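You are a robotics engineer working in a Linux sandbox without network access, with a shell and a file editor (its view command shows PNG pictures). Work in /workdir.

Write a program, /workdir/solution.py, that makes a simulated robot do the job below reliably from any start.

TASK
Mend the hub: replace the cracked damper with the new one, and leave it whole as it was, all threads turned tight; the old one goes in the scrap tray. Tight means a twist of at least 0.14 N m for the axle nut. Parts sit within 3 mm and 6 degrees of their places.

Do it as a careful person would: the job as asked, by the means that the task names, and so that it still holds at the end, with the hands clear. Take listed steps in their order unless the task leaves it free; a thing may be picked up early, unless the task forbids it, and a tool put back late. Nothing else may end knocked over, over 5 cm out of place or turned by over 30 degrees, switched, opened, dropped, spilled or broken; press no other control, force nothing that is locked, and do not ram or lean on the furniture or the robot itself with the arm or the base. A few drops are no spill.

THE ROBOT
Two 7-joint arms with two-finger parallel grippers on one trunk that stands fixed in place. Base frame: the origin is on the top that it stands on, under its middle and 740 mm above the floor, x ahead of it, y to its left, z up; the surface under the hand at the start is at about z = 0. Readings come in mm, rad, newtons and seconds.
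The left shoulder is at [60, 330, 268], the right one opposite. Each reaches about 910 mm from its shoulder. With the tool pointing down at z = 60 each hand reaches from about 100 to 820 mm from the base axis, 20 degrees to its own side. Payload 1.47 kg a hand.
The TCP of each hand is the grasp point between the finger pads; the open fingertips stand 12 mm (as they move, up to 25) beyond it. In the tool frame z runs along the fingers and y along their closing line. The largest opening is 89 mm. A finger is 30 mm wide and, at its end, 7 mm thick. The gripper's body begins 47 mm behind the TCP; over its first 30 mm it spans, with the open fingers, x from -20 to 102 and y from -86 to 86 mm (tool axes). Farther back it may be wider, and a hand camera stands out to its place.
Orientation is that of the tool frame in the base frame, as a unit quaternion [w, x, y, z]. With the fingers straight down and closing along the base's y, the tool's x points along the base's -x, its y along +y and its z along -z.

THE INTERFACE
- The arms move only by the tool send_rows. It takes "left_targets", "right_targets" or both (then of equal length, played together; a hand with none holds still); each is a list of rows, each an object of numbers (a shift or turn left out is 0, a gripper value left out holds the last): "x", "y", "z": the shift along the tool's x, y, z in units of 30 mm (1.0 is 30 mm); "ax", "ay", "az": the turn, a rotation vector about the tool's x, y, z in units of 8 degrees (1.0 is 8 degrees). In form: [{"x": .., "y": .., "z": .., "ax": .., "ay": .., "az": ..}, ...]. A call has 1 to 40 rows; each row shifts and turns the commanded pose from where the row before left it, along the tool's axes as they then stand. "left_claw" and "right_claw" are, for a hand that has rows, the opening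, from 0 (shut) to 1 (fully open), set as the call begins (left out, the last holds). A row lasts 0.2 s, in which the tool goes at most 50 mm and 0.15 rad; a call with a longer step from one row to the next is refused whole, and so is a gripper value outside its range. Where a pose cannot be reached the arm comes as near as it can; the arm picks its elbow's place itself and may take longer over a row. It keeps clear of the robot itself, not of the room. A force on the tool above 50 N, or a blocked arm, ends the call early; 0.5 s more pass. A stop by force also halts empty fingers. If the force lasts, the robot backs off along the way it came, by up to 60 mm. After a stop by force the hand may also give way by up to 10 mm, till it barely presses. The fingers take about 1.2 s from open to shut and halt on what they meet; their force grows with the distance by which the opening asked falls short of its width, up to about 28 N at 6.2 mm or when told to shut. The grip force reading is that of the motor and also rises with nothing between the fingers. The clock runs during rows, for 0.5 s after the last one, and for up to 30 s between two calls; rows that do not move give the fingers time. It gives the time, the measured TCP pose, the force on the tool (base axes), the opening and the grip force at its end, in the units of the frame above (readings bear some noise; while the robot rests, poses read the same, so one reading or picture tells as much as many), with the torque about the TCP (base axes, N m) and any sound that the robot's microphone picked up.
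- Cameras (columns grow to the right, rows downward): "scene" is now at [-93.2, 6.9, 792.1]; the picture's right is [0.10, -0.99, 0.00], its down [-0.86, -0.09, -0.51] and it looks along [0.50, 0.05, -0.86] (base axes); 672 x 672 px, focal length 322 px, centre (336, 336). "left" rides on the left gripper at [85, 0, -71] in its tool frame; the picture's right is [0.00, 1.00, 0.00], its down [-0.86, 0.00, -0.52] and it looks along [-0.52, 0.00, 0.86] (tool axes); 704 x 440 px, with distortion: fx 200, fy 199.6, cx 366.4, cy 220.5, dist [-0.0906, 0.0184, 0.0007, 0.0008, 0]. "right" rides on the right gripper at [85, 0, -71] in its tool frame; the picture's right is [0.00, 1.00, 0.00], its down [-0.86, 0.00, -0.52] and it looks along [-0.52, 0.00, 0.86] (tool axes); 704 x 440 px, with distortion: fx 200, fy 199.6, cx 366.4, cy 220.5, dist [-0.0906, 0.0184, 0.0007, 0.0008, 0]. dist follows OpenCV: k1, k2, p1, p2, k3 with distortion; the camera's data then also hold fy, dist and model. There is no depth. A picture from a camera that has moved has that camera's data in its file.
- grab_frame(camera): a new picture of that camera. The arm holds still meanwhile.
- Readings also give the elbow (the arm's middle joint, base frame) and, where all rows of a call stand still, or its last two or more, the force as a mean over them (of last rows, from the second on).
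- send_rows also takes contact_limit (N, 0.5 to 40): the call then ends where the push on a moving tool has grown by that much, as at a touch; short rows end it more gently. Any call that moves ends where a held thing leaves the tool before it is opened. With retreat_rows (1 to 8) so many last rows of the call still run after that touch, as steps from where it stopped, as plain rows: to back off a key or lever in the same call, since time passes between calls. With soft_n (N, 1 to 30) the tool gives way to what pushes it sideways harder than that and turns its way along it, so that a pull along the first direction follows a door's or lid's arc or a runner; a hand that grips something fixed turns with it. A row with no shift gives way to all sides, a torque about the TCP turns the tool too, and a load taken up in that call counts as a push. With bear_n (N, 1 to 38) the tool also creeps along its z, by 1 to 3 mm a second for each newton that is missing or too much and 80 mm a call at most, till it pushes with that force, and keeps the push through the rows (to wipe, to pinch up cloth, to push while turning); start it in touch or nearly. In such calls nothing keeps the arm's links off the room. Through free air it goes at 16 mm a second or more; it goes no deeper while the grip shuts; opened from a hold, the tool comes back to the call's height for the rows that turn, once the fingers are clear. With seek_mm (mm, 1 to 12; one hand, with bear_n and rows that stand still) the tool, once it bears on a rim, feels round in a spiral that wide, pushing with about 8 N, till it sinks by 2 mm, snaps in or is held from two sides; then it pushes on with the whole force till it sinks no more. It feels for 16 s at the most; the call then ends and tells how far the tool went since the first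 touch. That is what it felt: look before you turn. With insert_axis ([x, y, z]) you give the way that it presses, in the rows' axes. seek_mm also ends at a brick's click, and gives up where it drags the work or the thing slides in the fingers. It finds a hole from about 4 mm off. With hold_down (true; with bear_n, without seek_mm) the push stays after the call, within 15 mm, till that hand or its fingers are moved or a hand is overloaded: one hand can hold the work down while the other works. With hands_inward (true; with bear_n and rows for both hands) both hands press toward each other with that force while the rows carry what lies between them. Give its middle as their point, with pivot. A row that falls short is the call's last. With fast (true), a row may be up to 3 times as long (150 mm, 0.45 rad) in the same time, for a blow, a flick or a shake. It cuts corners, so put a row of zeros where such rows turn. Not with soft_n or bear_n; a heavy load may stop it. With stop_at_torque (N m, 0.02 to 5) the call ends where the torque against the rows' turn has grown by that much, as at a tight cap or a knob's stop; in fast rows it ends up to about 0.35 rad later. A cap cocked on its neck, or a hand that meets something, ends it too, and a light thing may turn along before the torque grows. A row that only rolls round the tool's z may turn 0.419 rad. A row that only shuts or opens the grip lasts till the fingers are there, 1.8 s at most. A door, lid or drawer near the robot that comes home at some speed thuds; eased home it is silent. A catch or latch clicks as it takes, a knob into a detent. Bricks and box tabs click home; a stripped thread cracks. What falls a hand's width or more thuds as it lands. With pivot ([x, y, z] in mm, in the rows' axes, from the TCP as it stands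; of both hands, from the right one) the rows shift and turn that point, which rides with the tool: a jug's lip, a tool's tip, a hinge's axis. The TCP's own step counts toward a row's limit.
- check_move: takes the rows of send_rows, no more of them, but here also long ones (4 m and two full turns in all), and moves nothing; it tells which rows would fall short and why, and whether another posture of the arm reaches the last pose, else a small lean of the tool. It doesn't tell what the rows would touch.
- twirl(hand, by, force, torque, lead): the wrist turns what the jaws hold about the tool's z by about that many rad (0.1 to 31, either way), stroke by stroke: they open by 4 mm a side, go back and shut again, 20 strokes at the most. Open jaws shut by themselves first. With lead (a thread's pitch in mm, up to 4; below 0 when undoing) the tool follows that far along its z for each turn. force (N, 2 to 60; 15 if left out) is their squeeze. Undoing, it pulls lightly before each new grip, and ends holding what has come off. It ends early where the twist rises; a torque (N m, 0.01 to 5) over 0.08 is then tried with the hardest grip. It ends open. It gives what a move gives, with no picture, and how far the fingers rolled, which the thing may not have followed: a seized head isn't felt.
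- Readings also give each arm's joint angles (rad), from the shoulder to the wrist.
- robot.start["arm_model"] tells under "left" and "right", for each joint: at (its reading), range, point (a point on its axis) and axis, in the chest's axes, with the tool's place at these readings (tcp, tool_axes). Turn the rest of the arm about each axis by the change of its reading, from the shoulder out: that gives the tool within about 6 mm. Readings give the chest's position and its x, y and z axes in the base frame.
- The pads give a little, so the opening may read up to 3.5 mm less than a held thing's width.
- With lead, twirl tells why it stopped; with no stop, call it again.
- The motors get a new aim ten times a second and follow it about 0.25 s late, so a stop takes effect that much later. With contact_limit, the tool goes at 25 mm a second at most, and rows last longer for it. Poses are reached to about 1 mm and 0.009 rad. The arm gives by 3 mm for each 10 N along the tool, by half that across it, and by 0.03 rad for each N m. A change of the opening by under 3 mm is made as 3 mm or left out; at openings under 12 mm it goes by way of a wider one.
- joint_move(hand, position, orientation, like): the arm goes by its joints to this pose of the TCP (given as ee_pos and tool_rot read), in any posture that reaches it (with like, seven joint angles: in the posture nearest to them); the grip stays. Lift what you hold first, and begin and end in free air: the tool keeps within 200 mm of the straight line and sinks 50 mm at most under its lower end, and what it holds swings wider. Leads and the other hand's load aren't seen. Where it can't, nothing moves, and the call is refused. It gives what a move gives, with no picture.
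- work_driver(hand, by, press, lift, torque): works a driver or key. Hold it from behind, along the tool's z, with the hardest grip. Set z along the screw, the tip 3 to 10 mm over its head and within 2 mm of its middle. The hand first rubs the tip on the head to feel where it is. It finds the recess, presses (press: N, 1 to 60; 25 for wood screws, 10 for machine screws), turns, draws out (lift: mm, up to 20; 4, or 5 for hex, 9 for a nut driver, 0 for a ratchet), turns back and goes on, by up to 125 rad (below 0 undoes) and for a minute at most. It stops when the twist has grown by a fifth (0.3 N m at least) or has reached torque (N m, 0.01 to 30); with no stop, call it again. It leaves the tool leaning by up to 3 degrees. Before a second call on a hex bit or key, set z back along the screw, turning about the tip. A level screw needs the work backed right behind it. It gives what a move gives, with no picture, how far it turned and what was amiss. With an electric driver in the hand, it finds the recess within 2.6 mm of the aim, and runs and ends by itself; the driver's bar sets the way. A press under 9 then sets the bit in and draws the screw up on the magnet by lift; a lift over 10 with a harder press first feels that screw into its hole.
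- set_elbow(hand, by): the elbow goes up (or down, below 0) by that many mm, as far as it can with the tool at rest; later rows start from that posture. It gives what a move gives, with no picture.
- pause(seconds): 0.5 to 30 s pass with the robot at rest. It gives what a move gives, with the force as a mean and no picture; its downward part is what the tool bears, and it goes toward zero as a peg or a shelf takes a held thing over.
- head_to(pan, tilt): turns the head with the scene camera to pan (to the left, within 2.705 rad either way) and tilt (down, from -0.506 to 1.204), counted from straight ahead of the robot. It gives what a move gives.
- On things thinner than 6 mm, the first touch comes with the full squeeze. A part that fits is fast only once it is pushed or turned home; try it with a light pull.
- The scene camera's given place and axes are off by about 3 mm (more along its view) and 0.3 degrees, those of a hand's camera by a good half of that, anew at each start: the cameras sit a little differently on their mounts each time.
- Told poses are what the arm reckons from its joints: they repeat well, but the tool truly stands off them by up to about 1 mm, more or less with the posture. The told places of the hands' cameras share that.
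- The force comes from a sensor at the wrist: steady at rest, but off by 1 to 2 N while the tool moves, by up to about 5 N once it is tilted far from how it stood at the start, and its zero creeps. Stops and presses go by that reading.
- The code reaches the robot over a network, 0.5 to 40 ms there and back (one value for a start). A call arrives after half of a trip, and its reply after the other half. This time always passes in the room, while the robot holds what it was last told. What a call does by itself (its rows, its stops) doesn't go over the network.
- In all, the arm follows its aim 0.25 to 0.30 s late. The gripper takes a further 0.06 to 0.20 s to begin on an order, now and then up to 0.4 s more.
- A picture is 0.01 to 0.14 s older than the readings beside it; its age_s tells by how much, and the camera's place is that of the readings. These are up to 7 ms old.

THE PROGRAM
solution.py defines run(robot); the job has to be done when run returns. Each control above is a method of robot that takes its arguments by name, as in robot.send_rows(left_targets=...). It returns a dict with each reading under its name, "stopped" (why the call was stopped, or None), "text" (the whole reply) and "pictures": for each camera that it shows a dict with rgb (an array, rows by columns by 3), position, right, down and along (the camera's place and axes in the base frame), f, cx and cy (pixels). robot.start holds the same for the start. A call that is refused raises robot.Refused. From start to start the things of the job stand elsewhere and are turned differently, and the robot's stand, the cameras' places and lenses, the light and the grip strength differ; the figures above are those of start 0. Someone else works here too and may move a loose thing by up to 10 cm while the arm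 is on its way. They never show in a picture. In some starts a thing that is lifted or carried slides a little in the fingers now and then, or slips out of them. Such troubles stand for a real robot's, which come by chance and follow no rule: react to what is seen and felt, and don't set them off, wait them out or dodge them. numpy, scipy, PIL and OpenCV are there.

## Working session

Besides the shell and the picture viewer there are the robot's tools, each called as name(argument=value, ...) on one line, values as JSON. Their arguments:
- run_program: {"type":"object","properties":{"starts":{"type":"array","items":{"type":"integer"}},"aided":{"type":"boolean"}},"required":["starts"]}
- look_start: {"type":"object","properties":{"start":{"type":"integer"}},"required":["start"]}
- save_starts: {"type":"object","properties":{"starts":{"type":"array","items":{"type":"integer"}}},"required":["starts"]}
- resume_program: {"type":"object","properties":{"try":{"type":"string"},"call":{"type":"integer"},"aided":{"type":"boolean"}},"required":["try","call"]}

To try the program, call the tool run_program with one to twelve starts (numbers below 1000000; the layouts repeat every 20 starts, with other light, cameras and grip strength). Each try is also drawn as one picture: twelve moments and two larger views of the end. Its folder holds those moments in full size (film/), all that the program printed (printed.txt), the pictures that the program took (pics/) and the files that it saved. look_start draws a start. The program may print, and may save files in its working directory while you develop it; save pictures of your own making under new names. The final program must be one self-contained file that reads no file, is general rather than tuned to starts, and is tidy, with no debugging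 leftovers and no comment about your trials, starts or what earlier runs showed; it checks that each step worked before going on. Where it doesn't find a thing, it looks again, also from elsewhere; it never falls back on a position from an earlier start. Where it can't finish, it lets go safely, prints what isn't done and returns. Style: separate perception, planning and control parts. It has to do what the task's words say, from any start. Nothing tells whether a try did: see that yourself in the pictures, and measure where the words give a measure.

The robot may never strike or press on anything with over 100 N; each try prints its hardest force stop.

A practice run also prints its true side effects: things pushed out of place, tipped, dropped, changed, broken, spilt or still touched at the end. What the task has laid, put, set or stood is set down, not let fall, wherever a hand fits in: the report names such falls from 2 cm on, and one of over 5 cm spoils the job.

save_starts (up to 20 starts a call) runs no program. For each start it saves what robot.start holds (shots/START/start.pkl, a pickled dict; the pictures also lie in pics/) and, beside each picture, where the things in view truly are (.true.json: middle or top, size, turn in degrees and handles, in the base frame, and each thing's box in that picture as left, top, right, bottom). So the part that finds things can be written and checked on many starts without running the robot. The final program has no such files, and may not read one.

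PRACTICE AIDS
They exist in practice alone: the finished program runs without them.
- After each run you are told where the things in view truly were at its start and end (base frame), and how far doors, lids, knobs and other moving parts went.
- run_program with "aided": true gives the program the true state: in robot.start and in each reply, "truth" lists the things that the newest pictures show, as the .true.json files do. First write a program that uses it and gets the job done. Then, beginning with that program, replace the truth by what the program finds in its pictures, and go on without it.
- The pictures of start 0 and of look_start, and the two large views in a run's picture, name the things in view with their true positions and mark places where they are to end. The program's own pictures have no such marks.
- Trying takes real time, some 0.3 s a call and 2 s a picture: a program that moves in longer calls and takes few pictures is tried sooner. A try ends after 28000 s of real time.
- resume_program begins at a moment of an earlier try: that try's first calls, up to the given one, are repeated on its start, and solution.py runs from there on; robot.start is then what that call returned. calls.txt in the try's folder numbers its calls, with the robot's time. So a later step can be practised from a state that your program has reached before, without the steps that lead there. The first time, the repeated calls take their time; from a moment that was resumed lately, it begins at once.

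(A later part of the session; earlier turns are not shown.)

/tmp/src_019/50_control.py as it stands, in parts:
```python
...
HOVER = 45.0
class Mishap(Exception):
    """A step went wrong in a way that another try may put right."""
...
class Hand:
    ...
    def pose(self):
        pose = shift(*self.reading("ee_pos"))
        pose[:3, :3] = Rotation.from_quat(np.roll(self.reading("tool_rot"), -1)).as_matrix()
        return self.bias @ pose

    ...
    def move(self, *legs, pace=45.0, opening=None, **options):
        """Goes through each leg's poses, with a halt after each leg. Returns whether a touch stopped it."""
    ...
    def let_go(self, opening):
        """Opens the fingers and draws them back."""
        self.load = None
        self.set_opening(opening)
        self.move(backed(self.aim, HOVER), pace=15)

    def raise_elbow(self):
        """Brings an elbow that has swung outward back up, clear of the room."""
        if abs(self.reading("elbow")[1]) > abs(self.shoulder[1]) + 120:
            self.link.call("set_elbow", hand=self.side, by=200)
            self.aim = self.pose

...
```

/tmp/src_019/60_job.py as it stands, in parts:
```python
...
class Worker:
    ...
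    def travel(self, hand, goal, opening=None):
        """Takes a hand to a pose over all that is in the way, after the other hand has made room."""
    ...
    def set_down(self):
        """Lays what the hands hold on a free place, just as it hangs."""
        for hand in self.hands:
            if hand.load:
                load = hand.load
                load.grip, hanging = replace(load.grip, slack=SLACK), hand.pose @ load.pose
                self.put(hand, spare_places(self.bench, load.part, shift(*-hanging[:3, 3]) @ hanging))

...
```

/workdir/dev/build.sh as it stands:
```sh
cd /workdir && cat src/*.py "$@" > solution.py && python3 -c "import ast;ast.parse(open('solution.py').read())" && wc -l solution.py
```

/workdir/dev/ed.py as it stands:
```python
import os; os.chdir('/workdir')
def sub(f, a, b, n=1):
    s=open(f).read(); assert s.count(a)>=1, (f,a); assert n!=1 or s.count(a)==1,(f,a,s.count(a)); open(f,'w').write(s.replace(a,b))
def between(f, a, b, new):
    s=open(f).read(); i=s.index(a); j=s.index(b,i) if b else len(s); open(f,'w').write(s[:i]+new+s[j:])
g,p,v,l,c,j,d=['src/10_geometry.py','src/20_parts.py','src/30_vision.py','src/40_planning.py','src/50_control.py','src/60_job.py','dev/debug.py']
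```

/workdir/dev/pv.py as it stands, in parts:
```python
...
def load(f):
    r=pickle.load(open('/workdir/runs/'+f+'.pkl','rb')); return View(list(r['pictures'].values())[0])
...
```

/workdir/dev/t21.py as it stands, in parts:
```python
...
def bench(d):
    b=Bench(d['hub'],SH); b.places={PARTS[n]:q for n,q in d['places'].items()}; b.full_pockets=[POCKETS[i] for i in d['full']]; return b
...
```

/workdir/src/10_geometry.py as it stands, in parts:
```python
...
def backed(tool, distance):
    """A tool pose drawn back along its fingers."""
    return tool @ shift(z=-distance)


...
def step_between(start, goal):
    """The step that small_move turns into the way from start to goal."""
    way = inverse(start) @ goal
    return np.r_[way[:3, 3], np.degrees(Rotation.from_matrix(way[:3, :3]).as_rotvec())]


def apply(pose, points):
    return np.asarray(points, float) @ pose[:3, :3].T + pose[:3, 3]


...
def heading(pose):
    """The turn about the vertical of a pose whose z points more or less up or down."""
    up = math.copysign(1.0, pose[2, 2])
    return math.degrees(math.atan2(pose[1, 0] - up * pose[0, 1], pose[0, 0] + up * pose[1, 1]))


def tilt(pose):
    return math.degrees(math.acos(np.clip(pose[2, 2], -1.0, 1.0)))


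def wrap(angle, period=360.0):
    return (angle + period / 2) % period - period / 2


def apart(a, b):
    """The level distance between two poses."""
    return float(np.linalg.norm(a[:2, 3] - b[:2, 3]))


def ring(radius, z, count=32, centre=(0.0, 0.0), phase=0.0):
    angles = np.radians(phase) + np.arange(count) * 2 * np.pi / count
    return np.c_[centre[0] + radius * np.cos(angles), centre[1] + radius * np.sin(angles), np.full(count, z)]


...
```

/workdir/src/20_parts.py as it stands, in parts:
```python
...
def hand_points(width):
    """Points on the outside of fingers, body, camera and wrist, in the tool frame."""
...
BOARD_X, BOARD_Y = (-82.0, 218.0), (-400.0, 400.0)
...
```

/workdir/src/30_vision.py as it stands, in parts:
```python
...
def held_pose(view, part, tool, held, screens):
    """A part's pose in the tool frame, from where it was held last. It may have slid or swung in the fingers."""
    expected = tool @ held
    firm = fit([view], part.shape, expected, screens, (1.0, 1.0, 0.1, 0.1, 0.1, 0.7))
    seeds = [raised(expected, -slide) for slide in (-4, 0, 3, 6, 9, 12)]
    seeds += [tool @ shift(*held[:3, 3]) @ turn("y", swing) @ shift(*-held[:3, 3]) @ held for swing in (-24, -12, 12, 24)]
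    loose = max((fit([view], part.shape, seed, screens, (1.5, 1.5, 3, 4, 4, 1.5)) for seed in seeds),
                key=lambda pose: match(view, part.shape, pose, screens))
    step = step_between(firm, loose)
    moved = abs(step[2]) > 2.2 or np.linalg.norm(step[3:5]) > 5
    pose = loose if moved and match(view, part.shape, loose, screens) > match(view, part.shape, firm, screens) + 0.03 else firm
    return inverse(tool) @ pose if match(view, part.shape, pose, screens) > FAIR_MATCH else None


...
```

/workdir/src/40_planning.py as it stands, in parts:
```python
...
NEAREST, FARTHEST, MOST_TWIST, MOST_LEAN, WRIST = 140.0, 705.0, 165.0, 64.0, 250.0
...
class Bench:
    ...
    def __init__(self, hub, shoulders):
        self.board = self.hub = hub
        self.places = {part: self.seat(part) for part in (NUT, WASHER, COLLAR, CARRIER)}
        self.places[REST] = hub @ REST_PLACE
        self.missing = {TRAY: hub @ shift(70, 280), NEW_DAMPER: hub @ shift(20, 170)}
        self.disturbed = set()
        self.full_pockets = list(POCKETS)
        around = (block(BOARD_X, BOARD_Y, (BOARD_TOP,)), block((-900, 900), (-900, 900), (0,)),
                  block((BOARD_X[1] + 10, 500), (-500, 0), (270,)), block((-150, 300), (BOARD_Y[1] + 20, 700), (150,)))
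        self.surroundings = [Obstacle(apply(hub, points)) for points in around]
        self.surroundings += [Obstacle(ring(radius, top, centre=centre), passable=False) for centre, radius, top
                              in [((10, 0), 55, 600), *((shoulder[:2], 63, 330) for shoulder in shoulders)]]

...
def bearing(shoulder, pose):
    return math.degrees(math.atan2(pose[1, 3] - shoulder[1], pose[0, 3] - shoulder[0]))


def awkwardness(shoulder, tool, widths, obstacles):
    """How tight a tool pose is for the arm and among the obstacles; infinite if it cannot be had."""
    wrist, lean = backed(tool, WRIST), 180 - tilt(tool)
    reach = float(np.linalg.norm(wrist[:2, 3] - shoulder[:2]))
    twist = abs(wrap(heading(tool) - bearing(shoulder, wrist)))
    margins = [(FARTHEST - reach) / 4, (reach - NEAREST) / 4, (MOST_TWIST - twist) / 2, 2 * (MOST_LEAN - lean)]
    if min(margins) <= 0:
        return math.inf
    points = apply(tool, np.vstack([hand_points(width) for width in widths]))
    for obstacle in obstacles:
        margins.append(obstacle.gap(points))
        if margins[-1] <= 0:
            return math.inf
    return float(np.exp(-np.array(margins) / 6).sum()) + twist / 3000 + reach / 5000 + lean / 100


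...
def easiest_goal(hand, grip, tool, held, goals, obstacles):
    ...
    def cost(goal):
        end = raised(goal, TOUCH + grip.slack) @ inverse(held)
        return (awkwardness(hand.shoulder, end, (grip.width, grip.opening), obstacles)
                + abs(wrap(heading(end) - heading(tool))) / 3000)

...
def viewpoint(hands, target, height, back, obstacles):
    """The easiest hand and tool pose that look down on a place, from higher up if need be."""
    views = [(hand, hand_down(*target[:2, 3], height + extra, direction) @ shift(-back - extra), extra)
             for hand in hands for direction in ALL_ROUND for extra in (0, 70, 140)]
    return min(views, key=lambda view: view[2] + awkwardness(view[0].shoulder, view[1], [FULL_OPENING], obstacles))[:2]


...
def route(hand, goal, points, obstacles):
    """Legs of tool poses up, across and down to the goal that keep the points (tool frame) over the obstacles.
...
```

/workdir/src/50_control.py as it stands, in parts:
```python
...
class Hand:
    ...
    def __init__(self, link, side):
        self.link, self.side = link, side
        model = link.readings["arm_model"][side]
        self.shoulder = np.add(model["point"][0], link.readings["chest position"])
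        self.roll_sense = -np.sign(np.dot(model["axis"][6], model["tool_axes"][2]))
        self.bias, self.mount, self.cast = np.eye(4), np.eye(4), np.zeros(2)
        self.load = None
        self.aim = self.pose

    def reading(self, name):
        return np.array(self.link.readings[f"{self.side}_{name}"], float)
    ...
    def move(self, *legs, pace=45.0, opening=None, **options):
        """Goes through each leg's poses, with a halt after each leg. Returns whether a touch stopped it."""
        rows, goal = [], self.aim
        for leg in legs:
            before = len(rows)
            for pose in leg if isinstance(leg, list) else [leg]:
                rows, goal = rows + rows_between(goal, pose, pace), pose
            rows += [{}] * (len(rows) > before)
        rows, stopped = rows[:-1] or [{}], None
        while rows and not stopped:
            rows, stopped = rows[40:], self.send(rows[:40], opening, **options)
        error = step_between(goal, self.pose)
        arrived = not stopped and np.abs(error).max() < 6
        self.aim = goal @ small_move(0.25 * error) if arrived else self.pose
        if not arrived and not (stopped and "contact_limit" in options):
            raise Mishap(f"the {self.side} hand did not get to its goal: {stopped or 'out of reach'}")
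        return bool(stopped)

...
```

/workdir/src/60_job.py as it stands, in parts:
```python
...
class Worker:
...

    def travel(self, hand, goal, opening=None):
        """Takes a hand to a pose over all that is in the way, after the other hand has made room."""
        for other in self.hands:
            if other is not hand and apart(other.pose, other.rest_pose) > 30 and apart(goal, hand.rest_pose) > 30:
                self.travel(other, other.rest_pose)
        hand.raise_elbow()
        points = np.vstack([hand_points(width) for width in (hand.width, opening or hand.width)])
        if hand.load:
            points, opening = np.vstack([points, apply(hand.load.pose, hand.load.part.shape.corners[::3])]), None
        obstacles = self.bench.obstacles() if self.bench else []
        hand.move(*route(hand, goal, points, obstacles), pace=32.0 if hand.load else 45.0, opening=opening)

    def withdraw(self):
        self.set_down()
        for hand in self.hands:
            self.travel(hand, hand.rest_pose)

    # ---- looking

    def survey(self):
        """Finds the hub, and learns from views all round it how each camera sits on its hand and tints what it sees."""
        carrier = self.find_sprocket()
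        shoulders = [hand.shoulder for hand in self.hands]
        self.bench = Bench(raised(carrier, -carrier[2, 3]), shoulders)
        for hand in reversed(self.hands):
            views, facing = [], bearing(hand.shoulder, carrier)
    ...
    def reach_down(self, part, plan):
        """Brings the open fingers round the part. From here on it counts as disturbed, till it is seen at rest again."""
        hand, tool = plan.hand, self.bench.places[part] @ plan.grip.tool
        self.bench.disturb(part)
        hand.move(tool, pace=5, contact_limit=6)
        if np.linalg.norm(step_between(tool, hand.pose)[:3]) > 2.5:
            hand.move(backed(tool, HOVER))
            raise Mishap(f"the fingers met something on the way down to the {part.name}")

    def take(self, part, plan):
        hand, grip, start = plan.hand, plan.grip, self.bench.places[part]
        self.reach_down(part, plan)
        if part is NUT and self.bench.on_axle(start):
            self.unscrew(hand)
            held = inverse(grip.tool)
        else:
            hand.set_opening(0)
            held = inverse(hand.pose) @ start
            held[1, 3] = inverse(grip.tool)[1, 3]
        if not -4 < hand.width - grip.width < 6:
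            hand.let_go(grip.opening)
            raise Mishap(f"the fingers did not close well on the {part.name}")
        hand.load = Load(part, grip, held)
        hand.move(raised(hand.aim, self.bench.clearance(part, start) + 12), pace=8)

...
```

```bash
cd /workdir && cat > /tmp/e.py <<'EOF'
exec(open('/workdir/dev/ed.py').read())
# rest check
between(j, "    def travel(self, hand, goal, opening=None):", "    # ---- looking", '''    def travel(self, hand, goal, opening=None):
        """Takes a hand to a pose, after the other hand has made room."""
        for other in self.hands:
            if other is not hand and not alike(other.pose, other.rest_pose, 20):
                self.fly(other, other.rest_pose)
        self.fly(hand, goal, opening)

    def fly(self, hand, goal, opening=None):
        """Takes a hand to a pose, over all that is in the way."""
        hand.raise_elbow()
        points = np.vstack([hand_points(width) for width in (hand.width, opening or hand.width)])
        if hand.load:
            points, opening = np.vstack([points, apply(hand.load.pose, hand.load.part.shape.corners[::3])]), None
        obstacles = self.bench.obstacles() if self.bench else []
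        hand.move(*route(hand, goal, points, obstacles), pace=32.0 if hand.load else 45.0, opening=opening)

    def withdraw(self):
        self.set_down()
        for hand in sorted(self.hands, key=lambda hand: -apart(hand.pose, hand.rest_pose)):
            self.fly(hand, hand.rest_pose)

''')
sub(g, '''def ring(radius''', '''def alike(a, b, within):
    """Whether two poses differ by less than so many mm and degrees."""
    return np.abs(step_between(a, b)).max() < within


def ring(radius''')
# setbacks
sub(l, '''def awkwardness(shoulder, tool, widths, obstacles):
    """How tight a tool pose is for the arm and among the obstacles; infinite if it cannot be had."""
    wrist, lean = backed(tool, WRIST), 180 - tilt(tool)
    reach = float(np.linalg.norm(wrist[:2, 3] - shoulder[:2]))
    twist = abs(wrap(heading(tool) - bearing(shoulder, wrist)))''', '''def awkwardness(hand, tool, widths, obstacles):
    """How tight a tool pose is for the arm and among the obstacles; infinite if it cannot be had.

    Poses like one that has failed before count as tighter.
    """
    wrist, lean = backed(tool, WRIST), 180 - tilt(tool)
    reach = float(np.linalg.norm(wrist[:2, 3] - hand.shoulder[:2]))
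    twist = abs(wrap(heading(tool) - bearing(hand.shoulder, wrist)))''')
sub(l, '''    return float(np.exp(-np.array(margins) / 6).sum()) + twist / 3000 + reach / 5000 + lean / 100''',
'''    setbacks = sum(apart(tool, pose) < 50 and np.trace(tool[:3, :3].T @ pose[:3, :3]) > 2.8 for pose in hand.setbacks)
    return float(np.exp(-np.array(margins) / 6).sum()) + twist / 3000 + reach / 5000 + lean / 100 + 3 * setbacks''')
sub(l, 'awkwardness(hand.shoulder,', 'awkwardness(hand,', 9)
sub(l, 'awkwardness(view[0].shoulder,', 'awkwardness(view[0],')
sub(c, '''        self.load = None
        self.aim = self.pose

    def reading''', '''        self.load, self.setbacks = None, []
        self.aim = self.pose

    def reading''')
sub(c, '''        if not arrived and not (stopped and "contact_limit" in options):
''', '''        if not arrived and not (stopped and "contact_limit" in options):
            self.setbacks.append(goal)
''')
sub(j, '''            hand.move(backed(tool, HOVER))
            raise Mishap(f"the fingers met''', '''            hand.setbacks.append(tool)
            hand.move(backed(tool, HOVER))
            raise Mishap(f"the fingers met''')
sub(j, '''            hand.let_go(grip.opening)
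            raise Mishap(f"the fingers did not''', '''            hand.setbacks.append(hand.pose)
            hand.let_go(grip.opening)
            raise Mishap(f"the fingers did not''')
sub(l, "(BOARD_Y[1] + 20, 700), (150,))", "(BOARD_Y[1] + 50, 700), (90,))")
sub(v, "np.linalg.norm(step[3:5]) > 5\n", "np.linalg.norm(step[3:5]) > 7\n")
sub(v, "screens) + 0.03 else firm", "screens) + 0.04 else firm")
EOF
python3 /tmp/e.py && sh dev/build.sh dev/debug.py && grep -n "awkwardness" src/*.py | cut -c1-140
```

```text
1625 solution.py
src/40_planning.py:130:def awkwardness(hand, tool, widths, obstacles):
src/40_planning.py:163:        return (awkwardness(hand, end, (grip.width, grip.opening), obstacles)
src/40_planning.py:171:    beginnings = [(grip.drawback + awkwardness(hand, raised(start, TOUCH) @ grip.tool, (grip.width, grip.opening), ob
src/40_planning.py:199:    return min(views, key=lambda view: view[2] + awkwardness(view[0], view[1], [FULL_OPENING], obstacles))[:2]
src/40_planning.py:215:        rated, chosen = [(cost + awkwardness(hand, tool, [FULL_OPENING], obstacles), tool) for cost, tool in tools], 
```

run_program(starts=[24,25,26,27,28,29,30,31,32,33,34,35], aided=true)

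```text
start 24: the program ran to its end; ended at 809 s after 290 calls; force stops 0; side effects: none; picture: runs/020_start24/film.png
truly, at the start (base frame, mm): damper middle [169.0, -70.0, 24.0], turned 136.0 degrees; sprocket carrier middle [234.0, -205.0, 119.0], turned -90.0 degrees; axle collar middle [234.0, -205.0, 156.0], turned -90.0 degrees; axle washer middle [234.0, -205.0, 166.0], turned -90.0 degrees; axle nut middle [234.0, -205.0, 174.0], turned -90.0 degrees; scrap tray top [322.0, 125.0, 16.0], turned -90.0 degrees; scrap tray middle [322.0, 125.0, 26.0], turned -90.0 degrees; wheel hub middle [234.0, -205.0, 98.0], turned -90.0 degrees; hub leaflet middle [577.0, -513.0, 133.0], turned -91.0 degrees; hub board middle [302.0, -205.0, 10.0], turned -90.0 degrees
truly, at the end (base frame, mm): damper middle [205.0, -177.0, 100.0], turned 136.0 degrees; sprocket carrier middle [233.0, -206.0, 119.0], turned -89.0 degrees; axle collar middle [233.0, -205.0, 156.0], turned -80.0 degrees; axle washer middle [233.0, -205.0, 166.0], turned -119.0 degrees; axle nut middle [381.0, -135.0, 22.0], turned 120.0 degrees; cracked damper middle [324.0, 125.0, 28.0], turned 90.0 degrees; scrap tray top [322.0, 125.0, 16.0], turned -90.0 degrees; blue work t-shirt middle [268.0, 343.0, 43.0], its own corners (two of the hem, then the upper outer ends) [[385.0, 309.0, 2.0], [315.0, 450.0, 2.0], [264.0, 421.0, 9.0], [293.0, 301.0, 1.0]], the middle of its top edge [201.0, 447.0, 5.0], 12% lying open; wheel hub middle [234.0, -205.0, 98.0], turned -90.0 degrees; hub leaflet middle [577.0, -513.0, 133.0], turned -91.0 degrees; hub board middle [302.0, -205.0, 10.0], turned -90.0 degrees; scrap tray middle [322.0, 125.0, 26.0], turned -90.0 degrees
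Mishap: the axle nut slipped out of the fingers.
Mishap: there is no room to take the axle nut.
Mishap: there is no room to take the axle nut.
Stopped: the axle nut is not to be seen. Not done: refit and tighten the axle nut; check that the cracked damper is still in the tray; take the hands away.

start 25: the program ran to its end; ended at 637 s after 206 calls; force stops 0; side effects: none; picture: runs/020_start25/film.png
truly, at the start (base frame, mm): damper middle [267.0, -24.0, 24.0], turned -61.0 degrees; damper middle [256.0, -127.0, 100.0], turned 135.0 degrees; sprocket carrier middle [284.0, -155.0, 119.0], turned -90.0 degrees; axle collar middle [284.0, -155.0, 156.0], turned -90.0 degrees; axle washer middle [284.0, -155.0, 166.0], turned -90.0 degrees; axle nut middle [284.0, -155.0, 174.0], turned -90.0 degrees; scrap tray top [372.0, 175.0, 16.0], turned -90.0 degrees; wheel hub middle [284.0, -155.0, 98.0], turned -90.0 degrees; scrap tray middle [372.0, 175.0, 26.0], turned -90.0 degrees; hub board middle [352.0, -155.0, 10.0], turned -90.0 degrees
truly, at the end (base frame, mm): damper middle [312.0, -127.0, 100.0], turned 45.0 degrees; damper middle [255.0, -127.0, 100.0], turned 136.0 degrees; sprocket carrier middle [285.0, -156.0, 119.0], turned -89.0 degrees; axle collar middle [285.0, -155.0, 156.0], turned -81.0 degrees; axle washer middle [284.0, -155.0, 166.0], turned -90.0 degrees; axle nut middle [284.0, -155.0, 174.0], turned 157.0 degrees; cracked damper middle [376.0, 174.0, 28.0], turned -90.0 degrees; scrap tray top [372.0, 175.0, 16.0], turned -90.0 degrees; blue work t-shirt middle [318.0, 393.0, 43.0], its own corners (two of the hem, then the upper outer ends) [[434.0, 359.0, 2.0], [364.0, 501.0, 2.0], [314.0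, 471.0, 9.0], [343.0, 351.0, 1.0]], the middle of its top edge [251.0, 497.0, 5.0], 12% lying open; wheel hub middle [284.0, -155.0, 98.0], turned -90.0 degrees; scrap tray middle [372.0, 175.0, 26.0], turned -90.0 degrees; hub leaflet middle [631.0, -504.0, 133.0], turned -90.0 degrees; hub board middle [352.0, -155.0, 10.0], turned -90.0 degrees

start 26: the program ran to its end; ended at 776 s after 260 calls; force stops 0; side effects: none; picture: runs/020_start26/film.png
truly, at the start (base frame, mm): damper middle [205.0, 72.0, 24.0], turned 16.0 degrees; damper middle [206.0, -77.0, 100.0], turned 135.0 degrees; sprocket carrier middle [234.0, -105.0, 119.0], turned -90.0 degrees; axle collar middle [234.0, -105.0, 156.0], turned -90.0 degrees; axle washer middle [234.0, -105.0, 166.0], turned -90.0 degrees; axle nut middle [234.0, -105.0, 174.0], turned -90.0 degrees; scrap tray top [322.0, 225.0, 16.0], turned -90.0 degrees; wheel hub middle [234.0, -105.0, 98.0], turned -90.0 degrees; hub board middle [302.0, -105.0, 10.0], turned -90.0 degrees; hub leaflet middle [581.0, -439.0, 133.0], turned -89.0 degrees; scrap tray middle [322.0, 225.0, 26.0], turned -90.0 degrees
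truly, at the end (base frame, mm): damper middle [262.0, -76.0, 100.0], turned 45.0 degrees; damper middle [206.0, -77.0, 100.0], turned 135.0 degrees; sprocket carrier middle [235.0, -105.0, 119.0], turned -89.0 degrees; axle collar middle [235.0, -105.0, 156.0], turned 173.0 degrees; axle washer middle [235.0, -105.0, 166.0], turned -90.0 degrees; axle nut middle [234.0, -105.0, 174.0], turned 128.0 degrees; cracked damper middle [324.0, 226.0, 28.0], turned -90.0 degrees; scrap tray top [322.0, 225.0, 16.0], turned -90.0 degrees; blue work t-shirt middle [268.0, 443.0, 43.0], its own corners (two of the hem, then the upper outer ends) [[384.0, 409.0, 2.0], [314.0, 551.0, 2.0], [264.0, 521.0, 9.0], [293.0, 401.0, 1.0]], the middle of its top edge [201.0, 547.0, 5.0], 12% lying open; scrap tray middle [322.0, 225.0, 26.0], turned -90.0 degrees; hub leaflet middle [581.0, -439.0, 133.0], turned -89.0 degrees; wheel hub middle [234.0, -105.0, 98.0], turned -90.0 degrees; hub board middle [302.0, -105.0, 10.0], turned -90.0 degrees
Mishap: the new damper does not go into its place.

start 27: the program ran to its end; ended at 719 s after 231 calls; force stops 0; side effects: none; picture: runs/020_start27/film.png
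truly, at the start (base frame, mm): damper middle [266.0, 50.0, 24.0], turned 126.0 degrees; damper middle [206.0, -127.0, 100.0], turned 135.0 degrees; sprocket carrier middle [234.0, -155.0, 119.0], turned -90.0 degrees; axle collar middle [234.0, -155.0, 156.0], turned -90.0 degrees; axle washer middle [234.0, -155.0, 166.0], turned -90.0 degrees; axle nut middle [234.0, -155.0, 174.0], turned -90.0 degrees; scrap tray top [322.0, 175.0, 16.0], turned -90.0 degrees; wheel hub middle [234.0, -155.0, 98.0], turned -90.0 degrees; hub leaflet middle [570.0, -457.0, 133.0], turned -91.0 degrees; hub board middle [302.0, -155.0, 10.0], turned -90.0 degrees
truly, at the end (base frame, mm): damper middle [262.0, -127.0, 100.0], turned 45.0 degrees; damper middle [205.0, -126.0, 100.0], turned 134.0 degrees; sprocket carrier middle [234.0, -156.0, 119.0], turned -89.0 degrees; axle collar middle [235.0, -155.0, 156.0], turned -82.0 degrees; axle washer middle [234.0, -156.0, 166.0], turned -120.0 degrees; axle nut middle [234.0, -155.0, 174.0], turned 97.0 degrees; cracked damper middle [324.0, 175.0, 28.0], turned -90.0 degrees; scrap tray top [322.0, 175.0, 16.0], turned -90.0 degrees; blue work t-shirt middle [268.0, 393.0, 43.0], its own corners (two of the hem, then the upper outer ends) [[384.0, 359.0, 2.0], [314.0, 501.0, 2.0], [264.0, 471.0, 9.0], [293.0, 351.0, 1.0]], the middle of its top edge [201.0, 497.0, 5.0], 12% lying open; hub leaflet middle [570.0, -457.0, 133.0], turned -91.0 degrees; scrap tray middle [322.0, 175.0, 26.0], turned -90.0 degrees; wheel hub middle [234.0, -155.0, 98.0], turned -90.0 degrees; hub board middle [302.0, -155.0, 10.0], turned -90.0 degrees
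Mishap: the left hand did not get to its goal: out of reach.
Mishap: the collar slipped out of the fingers.

start 28: the program ran to its end; ended at 658 s after 206 calls; force stops 0; side effects: none; picture: runs/020_start28/film.png
truly, at the start (base frame, mm): damper middle [321.0, 88.0, 24.0], turned 70.0 degrees; sprocket carrier middle [234.0, -105.0, 119.0], turned -90.0 degrees; axle collar middle [234.0, -105.0, 156.0], turned -90.0 degrees; axle washer middle [234.0, -105.0, 166.0], turned -90.0 degrees; axle nut middle [234.0, -105.0, 174.0], turned -90.0 degrees; scrap tray top [322.0, 225.0, 16.0], turned -90.0 degrees; wheel hub middle [234.0, -105.0, 98.0], turned -90.0 degrees; scrap tray middle [322.0, 225.0, 26.0], turned -90.0 degrees; hub board middle [302.0, -105.0, 10.0], turned -90.0 degrees
truly, at the end (base frame, mm): damper middle [262.0, -76.0, 100.0], turned 45.0 degrees; damper middle [205.0, -77.0, 100.0], turned 135.0 degrees; sprocket carrier middle [234.0, -105.0, 119.0], turned -90.0 degrees; axle collar middle [234.0, -105.0, 156.0], turned -82.0 degrees; axle washer middle [235.0, -105.0, 166.0], turned -90.0 degrees; axle nut middle [234.0, -105.0, 174.0], turned 68.0 degrees; cracked damper middle [321.0, 223.0, 28.0], turned -91.0 degrees; scrap tray top [322.0, 225.0, 16.0], turned -90.0 degrees; blue work t-shirt middle [268.0, 443.0, 43.0], its own corners (two of the hem, then the upper outer ends) [[384.0, 409.0, 2.0], [314.0, 551.0, 2.0], [264.0, 521.0, 9.0], [293.0, 401.0, 1.0]], the middle of its top edge [201.0, 547.0, 5.0], 12% lying open; hub leaflet middle [578.0, -419.0, 133.0], turned -94.0 degrees; scrap tray middle [322.0, 225.0, 26.0], turned -90.0 degrees; wheel hub middle [234.0, -105.0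, 98.0], turned -90.0 degrees; hub board middle [302.0, -105.0, 10.0], turned -90.0 degrees

start 29: the program ran to its end; ended at 643 s after 208 calls; force stops 0; side effects: none; picture: runs/020_start29/film.png
truly, at the start (base frame, mm): damper middle [221.0, 16.0, 24.0], turned -79.0 degrees; damper middle [206.0, -127.0, 100.0], turned 135.0 degrees; sprocket carrier middle [234.0, -155.0, 119.0], turned -90.0 degrees; axle collar middle [234.0, -155.0, 156.0], turned -90.0 degrees; axle washer middle [234.0, -155.0, 166.0], turned -90.0 degrees; axle nut middle [234.0, -155.0, 174.0], turned -90.0 degrees; scrap tray top [322.0, 175.0, 16.0], turned -90.0 degrees; scrap tray middle [322.0, 175.0, 26.0], turned -90.0 degrees; hub leaflet middle [589.0, -402.0, 133.0], turned -89.0 degrees; wheel hub middle [234.0, -155.0, 98.0], turned -90.0 degrees; hub board middle [302.0, -155.0, 10.0], turned -90.0 degrees
truly, at the end (base frame, mm): damper middle [262.0, -127.0, 100.0], turned 45.0 degrees; damper middle [205.0, -127.0, 100.0], turned 135.0 degrees; sprocket carrier middle [234.0, -156.0, 119.0], turned -89.0 degrees; axle collar middle [235.0, -155.0, 156.0], turned -82.0 degrees; axle washer middle [233.0, -155.0, 166.0], turned -89.0 degrees; axle nut middle [234.0, -155.0, 174.0], turned 97.0 degrees; cracked damper middle [324.0, 177.0, 28.0], turned -91.0 degrees; scrap tray top [322.0, 175.0, 16.0], turned -90.0 degrees; blue work t-shirt middle [268.0, 393.0, 43.0], its own corners (two of the hem, then the upper outer ends) [[385.0, 359.0, 2.0], [315.0, 500.0, 2.0], [264.0, 471.0, 9.0], [293.0, 351.0, 1.0]], the middle of its top edge [201.0, 497.0, 5.0], 12% lying open; hub leaflet middle [589.0, -402.0, 133.0], turned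 -89.0 degrees; scrap tray middle [322.0, 175.0, 26.0], turned -90.0 degrees; wheel hub middle [234.0, -155.0, 98.0], turned -90.0 degrees; hub board middle [302.0, -155.0, 10.0], turned -90.0 degrees
Mishap: the left hand did not get to its goal: out of reach.

start 30: the program ran to its end; ended at 852 s after 246 calls; force stops 0; side effects: none; picture: runs/020_start30/film.png
truly, at the start (base frame, mm): damper middle [275.0, 111.0, 24.0], turned -131.0 degrees; sprocket carrier middle [234.0, -55.0, 119.0], turned -90.0 degrees; axle collar middle [234.0, -55.0, 156.0], turned -90.0 degrees; axle washer middle [234.0, -55.0, 166.0], turned -90.0 degrees; axle nut middle [234.0, -55.0, 174.0], turned -90.0 degrees; scrap tray top [322.0, 275.0, 16.0], turned -90.0 degrees; wheel hub middle [234.0, -55.0, 98.0], turned -90.0 degrees; hub board middle [302.0, -55.0, 10.0], turned -90.0 degrees; hub leaflet middle [591.0, -360.0, 133.0], turned -90.0 degrees; scrap tray middle [322.0, 275.0, 26.0], turned -90.0 degrees
truly, at the end (base frame, mm): damper middle [263.0, -83.0, 100.0], turned -45.0 degrees; damper middle [262.0, -27.0, 100.0], turned 45.0 degrees; damper middle [205.0, -27.0, 100.0], turned 136.0 degrees; sprocket carrier middle [234.0, -56.0, 119.0], turned -89.0 degrees; axle collar middle [233.0, -55.0, 156.0], turned 174.0 degrees; axle washer middle [235.0, -56.0, 166.0], turned -119.0 degrees; axle nut middle [234.0, -55.0, 174.0], turned 128.0 degrees; cracked damper middle [322.0, 273.0, 28.0], turned -92.0 degrees; scrap tray top [322.0, 275.0, 16.0], turned -90.0 degrees; blue work t-shirt middle [268.0, 493.0, 43.0], its own corners (two of the hem, then the upper outer ends) [[384.0, 459.0, 2.0], [314.0, 601.0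, 2.0], [264.0, 571.0, 9.0], [293.0, 451.0, 1.0]], the middle of its top edge [201.0, 597.0, 5.0], 12% lying open; scrap tray middle [322.0, 275.0, 26.0], turned -90.0 degrees; hub leaflet middle [591.0, -360.0, 133.0], turned -90.0 degrees
Mishap: the cracked damper slipped out of the fingers.
Mishap: the right hand did not get to its goal: out of reach.

start 31: the program ran to its end; ended at 662 s after 217 calls; force stops 0; side effects: none; picture: runs/020_start31/film.png
truly, at the start (base frame, mm): damper middle [340.0, 15.0, 24.0], turned -80.0 degrees; sprocket carrier middle [284.0, -155.0, 119.0], turned -90.0 degrees; axle collar middle [284.0, -155.0, 156.0], turned -90.0 degrees; axle washer middle [284.0, -155.0, 166.0], turned -90.0 degrees; axle nut middle [284.0, -155.0, 174.0], turned -90.0 degrees; scrap tray top [372.0, 175.0, 16.0], turned -90.0 degrees; wheel hub middle [284.0, -155.0, 98.0], turned -90.0 degrees; hub board middle [352.0, -155.0, 10.0], turned -90.0 degrees; scrap tray middle [372.0, 175.0, 26.0], turned -90.0 degrees
truly, at the end (base frame, mm): damper middle [312.0, -127.0, 100.0], turned 45.0 degrees; damper middle [256.0, -127.0, 100.0], turned 135.0 degrees; sprocket carrier middle [284.0, -156.0, 119.0], turned -90.0 degrees; axle collar middle [284.0, -156.0, 156.0], turned -81.0 degrees; axle washer middle [284.0, -156.0, 166.0], turned -90.0 degrees; axle nut middle [284.0, -155.0, 174.0], turned 158.0 degrees; cracked damper middle [375.0, 175.0, 28.0], turned -90.0 degrees; scrap tray top [372.0, 175.0, 16.0], turned -90.0 degrees; blue work t-shirt middle [318.0, 393.0, 43.0], its own corners (two of the hem, then the upper outer ends) [[434.0, 359.0, 2.0], [364.0, 501.0, 2.0], [314.0, 471.0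, 9.0], [343.0, 351.0, 1.0]], the middle of its top edge [251.0, 497.0, 5.0], 12% lying open; wheel hub middle [284.0, -155.0, 98.0], turned -90.0 degrees; scrap tray middle [372.0, 175.0, 26.0], turned -90.0 degrees; hub leaflet middle [639.0, -450.0, 133.0], turned -90.0 degrees; yellow bullet plug middle [224.0, 616.0, 6.0], turned -180.0 degrees; hub board middle [352.0, -155.0, 10.0], turned -90.0 degrees; green bullet plug middle [260.0, 646.0, 6.0], turned -180.0 degrees; red bullet plug middle [152.0, 616.0, 6.0], turned -180.0 degrees

start 32: the program ran to its end; ended at 699 s after 215 calls; force stops 0; side effects: none; picture: runs/020_start32/film.png
truly, at the start (base frame, mm): damper middle [323.0, 34.0, 24.0], turned 98.0 degrees; damper middle [206.0, -77.0, 100.0], turned 135.0 degrees; sprocket carrier middle [234.0, -105.0, 119.0], turned -90.0 degrees; axle collar middle [234.0, -105.0, 156.0], turned -90.0 degrees; axle washer middle [234.0, -105.0, 166.0], turned -90.0 degrees; axle nut middle [234.0, -105.0, 174.0], turned -90.0 degrees; scrap tray top [250.0, 138.0, 16.0], turned 91.0 degrees; wheel hub middle [234.0, -105.0, 98.0], turned -90.0 degrees; hub leaflet middle [583.0, -436.0, 133.0], turned -88.0 degrees; hub board middle [302.0, -105.0, 10.0], turned -90.0 degrees; scrap tray middle [250.0, 138.0, 26.0], turned 91.0 degrees
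truly, at the end (base frame, mm): damper middle [262.0, -77.0, 100.0], turned 45.0 degrees; damper middle [205.0, -77.0, 100.0], turned 136.0 degrees; sprocket carrier middle [234.0, -105.0, 119.0], turned -89.0 degrees; axle collar middle [233.0, -104.0, 156.0], turned -157.0 degrees; axle washer middle [233.0, -105.0, 166.0], turned -119.0 degrees; axle nut middle [234.0, -105.0, 174.0], turned 127.0 degrees; cracked damper middle [253.0, 138.0, 28.0], turned -89.0 degrees; scrap tray top [250.0, 138.0, 16.0], turned 91.0 degrees; blue work t-shirt middle [268.0, 443.0, 43.0], its own corners (two of the hem, then the upper outer ends) [[384.0, 409.0, 2.0], [314.0, 551.0, 2.0], [264.0, 521.0, 9.0], [293.0, 401.0, 1.0]], the middle of its top edge [201.0, 547.0, 5.0], 12% lying open; hub leaflet middle [583.0, -436.0, 133.0], turned -88.0 degrees; scrap tray middle [250.0, 138.0, 26.0], turned 91.0 degrees; wheel hub middle [234.0, -105.0, 98.0], turned -90.0 degrees; hub board middle [302.0, -105.0, 10.0], turned -90.0 degrees; yellow bullet plug middle [174.0, 666.0, 6.0], turned -180.0 degrees

start 33: the program ran to its end; ended at 656 s after 209 calls; force stops 0; side effects: none; picture: runs/020_start33/film.png
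truly, at the start (base frame, mm): damper middle [292.0, 67.0, 24.0], turned 124.0 degrees; sprocket carrier middle [284.0, -155.0, 119.0], turned -90.0 degrees; axle collar middle [284.0, -155.0, 156.0], turned -90.0 degrees; axle washer middle [284.0, -155.0, 166.0], turned -90.0 degrees; axle nut middle [284.0, -155.0, 174.0], turned -90.0 degrees; scrap tray top [372.0, 175.0, 16.0], turned -90.0 degrees; wheel hub middle [284.0, -155.0, 98.0], turned -90.0 degrees; scrap tray middle [372.0, 175.0, 26.0], turned -90.0 degrees; hub board middle [352.0, -155.0, 10.0], turned -90.0 degrees; hub leaflet middle [617.0, -404.0, 133.0], turned -90.0 degrees
truly, at the end (base frame, mm): damper middle [312.0, -126.0, 100.0], turned 45.0 degrees; damper middle [256.0, -127.0, 100.0], turned 135.0 degrees; sprocket carrier middle [285.0, -155.0, 119.0], turned -90.0 degrees; axle collar middle [284.0, -155.0, 156.0], turned -84.0 degrees; axle washer middle [284.0, -156.0, 166.0], turned -91.0 degrees; axle nut middle [284.0, -155.0, 174.0], turned 158.0 degrees; cracked damper middle [374.0, 176.0, 28.0], turned -90.0 degrees; scrap tray top [372.0, 175.0, 16.0], turned -90.0 degrees; blue work t-shirt middle [318.0, 393.0, 43.0], its own corners (two of the hem, then the upper outer ends) [[434.0, 359.0, 2.0], [364.0, 501.0, 2.0], [314.0, 471.0, 9.0], [343.0, 351.0, 1.0]], the middle of its top edge [251.0, 497.0, 5.0], 12% lying open; wheel hub middle [284.0, -155.0, 98.0], turned -90.0 degrees; hub leaflet middle [617.0, -404.0, 133.0], turned -90.0 degrees; scrap tray middle [372.0, 175.0, 26.0], turned -90.0 degrees; hub board middle [352.0, -155.0, 10.0], turned -90.0 degrees

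start 34: the program ran to its end; ended at 671 s after 211 calls; force stops 0; side effects: none; picture: runs/020_start34/film.png
truly, at the start (base frame, mm): damper middle [366.0, 28.0, 24.0], turned -7.0 degrees; sprocket carrier middle [284.0, -155.0, 119.0], turned -90.0 degrees; axle collar middle [284.0, -155.0, 156.0], turned -90.0 degrees; axle washer middle [284.0, -155.0, 166.0], turned -90.0 degrees; axle nut middle [284.0, -155.0, 174.0], turned -90.0 degrees; scrap tray top [372.0, 175.0, 16.0], turned -90.0 degrees; wheel hub middle [284.0, -155.0, 98.0], turned -90.0 degrees; hub board middle [352.0, -155.0, 10.0], turned -90.0 degrees; hub leaflet middle [643.0, -476.0, 133.0], turned -90.0 degrees; scrap tray middle [372.0, 175.0, 26.0], turned -90.0 degrees
truly, at the end (base frame, mm): damper middle [312.0, -126.0, 100.0], turned 45.0 degrees; damper middle [256.0, -126.0, 100.0], turned 135.0 degrees; sprocket carrier middle [285.0, -155.0, 119.0], turned -90.0 degrees; axle collar middle [285.0, -155.0, 156.0], turned -83.0 degrees; axle washer middle [284.0, -155.0, 166.0], turned -90.0 degrees; axle nut middle [284.0, -155.0, 174.0], turned 158.0 degrees; cracked damper middle [376.0, 175.0, 28.0], turned -90.0 degrees; scrap tray top [372.0, 175.0, 16.0], turned -90.0 degrees; blue work t-shirt middle [318.0, 393.0, 43.0], its own corners (two of the hem, then the upper outer ends) [[434.0, 359.0, 2.0], [364.0, 501.0, 2.0], [314.0, 471.0, 9.0], [343.0, 351.0, 1.0]], the middle of its top edge [251.0, 497.0, 5.0], 12% lying open; wheel hub middle [284.0, -155.0, 98.0], turned -90.0 degrees; scrap tray middle [372.0, 175.0, 26.0], turned -90.0 degrees; hub board middle [352.0, -155.0, 10.0], turned -90.0 degrees; hub leaflet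 middle [643.0, -476.0, 133.0], turned -90.0 degrees

start 35: the program ran to its end; ended at 636 s after 206 calls; force stops 0; side effects: none; picture: runs/020_start35/film.png
truly, at the start (base frame, mm): damper middle [259.0, 14.0, 24.0], turned -117.0 degrees; damper middle [256.0, -127.0, 100.0], turned 135.0 degrees; sprocket carrier middle [284.0, -155.0, 119.0], turned -90.0 degrees; axle collar middle [284.0, -155.0, 156.0], turned -90.0 degrees; axle washer middle [284.0, -155.0, 166.0], turned -90.0 degrees; axle nut middle [284.0, -155.0, 174.0], turned -90.0 degrees; scrap tray top [372.0, 175.0, 16.0], turned -90.0 degrees; wheel hub middle [284.0, -155.0, 98.0], turned -90.0 degrees; hub board middle [352.0, -155.0, 10.0], turned -90.0 degrees; scrap tray middle [372.0, 175.0, 26.0], turned -90.0 degrees; hub leaflet middle [623.0, -413.0, 133.0], turned -91.0 degrees
truly, at the end (base frame, mm): damper middle [312.0, -127.0, 100.0], turned 45.0 degrees; damper middle [256.0, -127.0, 100.0], turned 135.0 degrees; sprocket carrier middle [284.0, -155.0, 119.0], turned -90.0 degrees; axle collar middle [285.0, -155.0, 156.0], turned -82.0 degrees; axle washer middle [284.0, -155.0, 166.0], turned -90.0 degrees; axle nut middle [284.0, -155.0, 174.0], turned 158.0 degrees; cracked damper middle [376.0, 177.0, 28.0], turned -91.0 degrees; scrap tray top [372.0, 175.0, 16.0], turned -90.0 degrees; blue work t-shirt middle [318.0, 393.0, 43.0], its own corners (two of the hem, then the upper outer ends) [[434.0, 359.0, 2.0], [364.0, 501.0, 2.0], [314.0, 471.0, 9.0], [343.0, 351.0, 1.0]], the middle of its top edge [251.0, 497.0, 5.0], 12% lying open; wheel hub middle [284.0, -155.0, 98.0], turned -90.0 degrees; hub leaflet middle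 [623.0, -413.0, 133.0], turned -91.0 degrees; scrap tray middle [372.0, 175.0, 26.0], turned -90.0 degrees; hub board middle [352.0, -155.0, 10.0], turned -90.0 degrees
```

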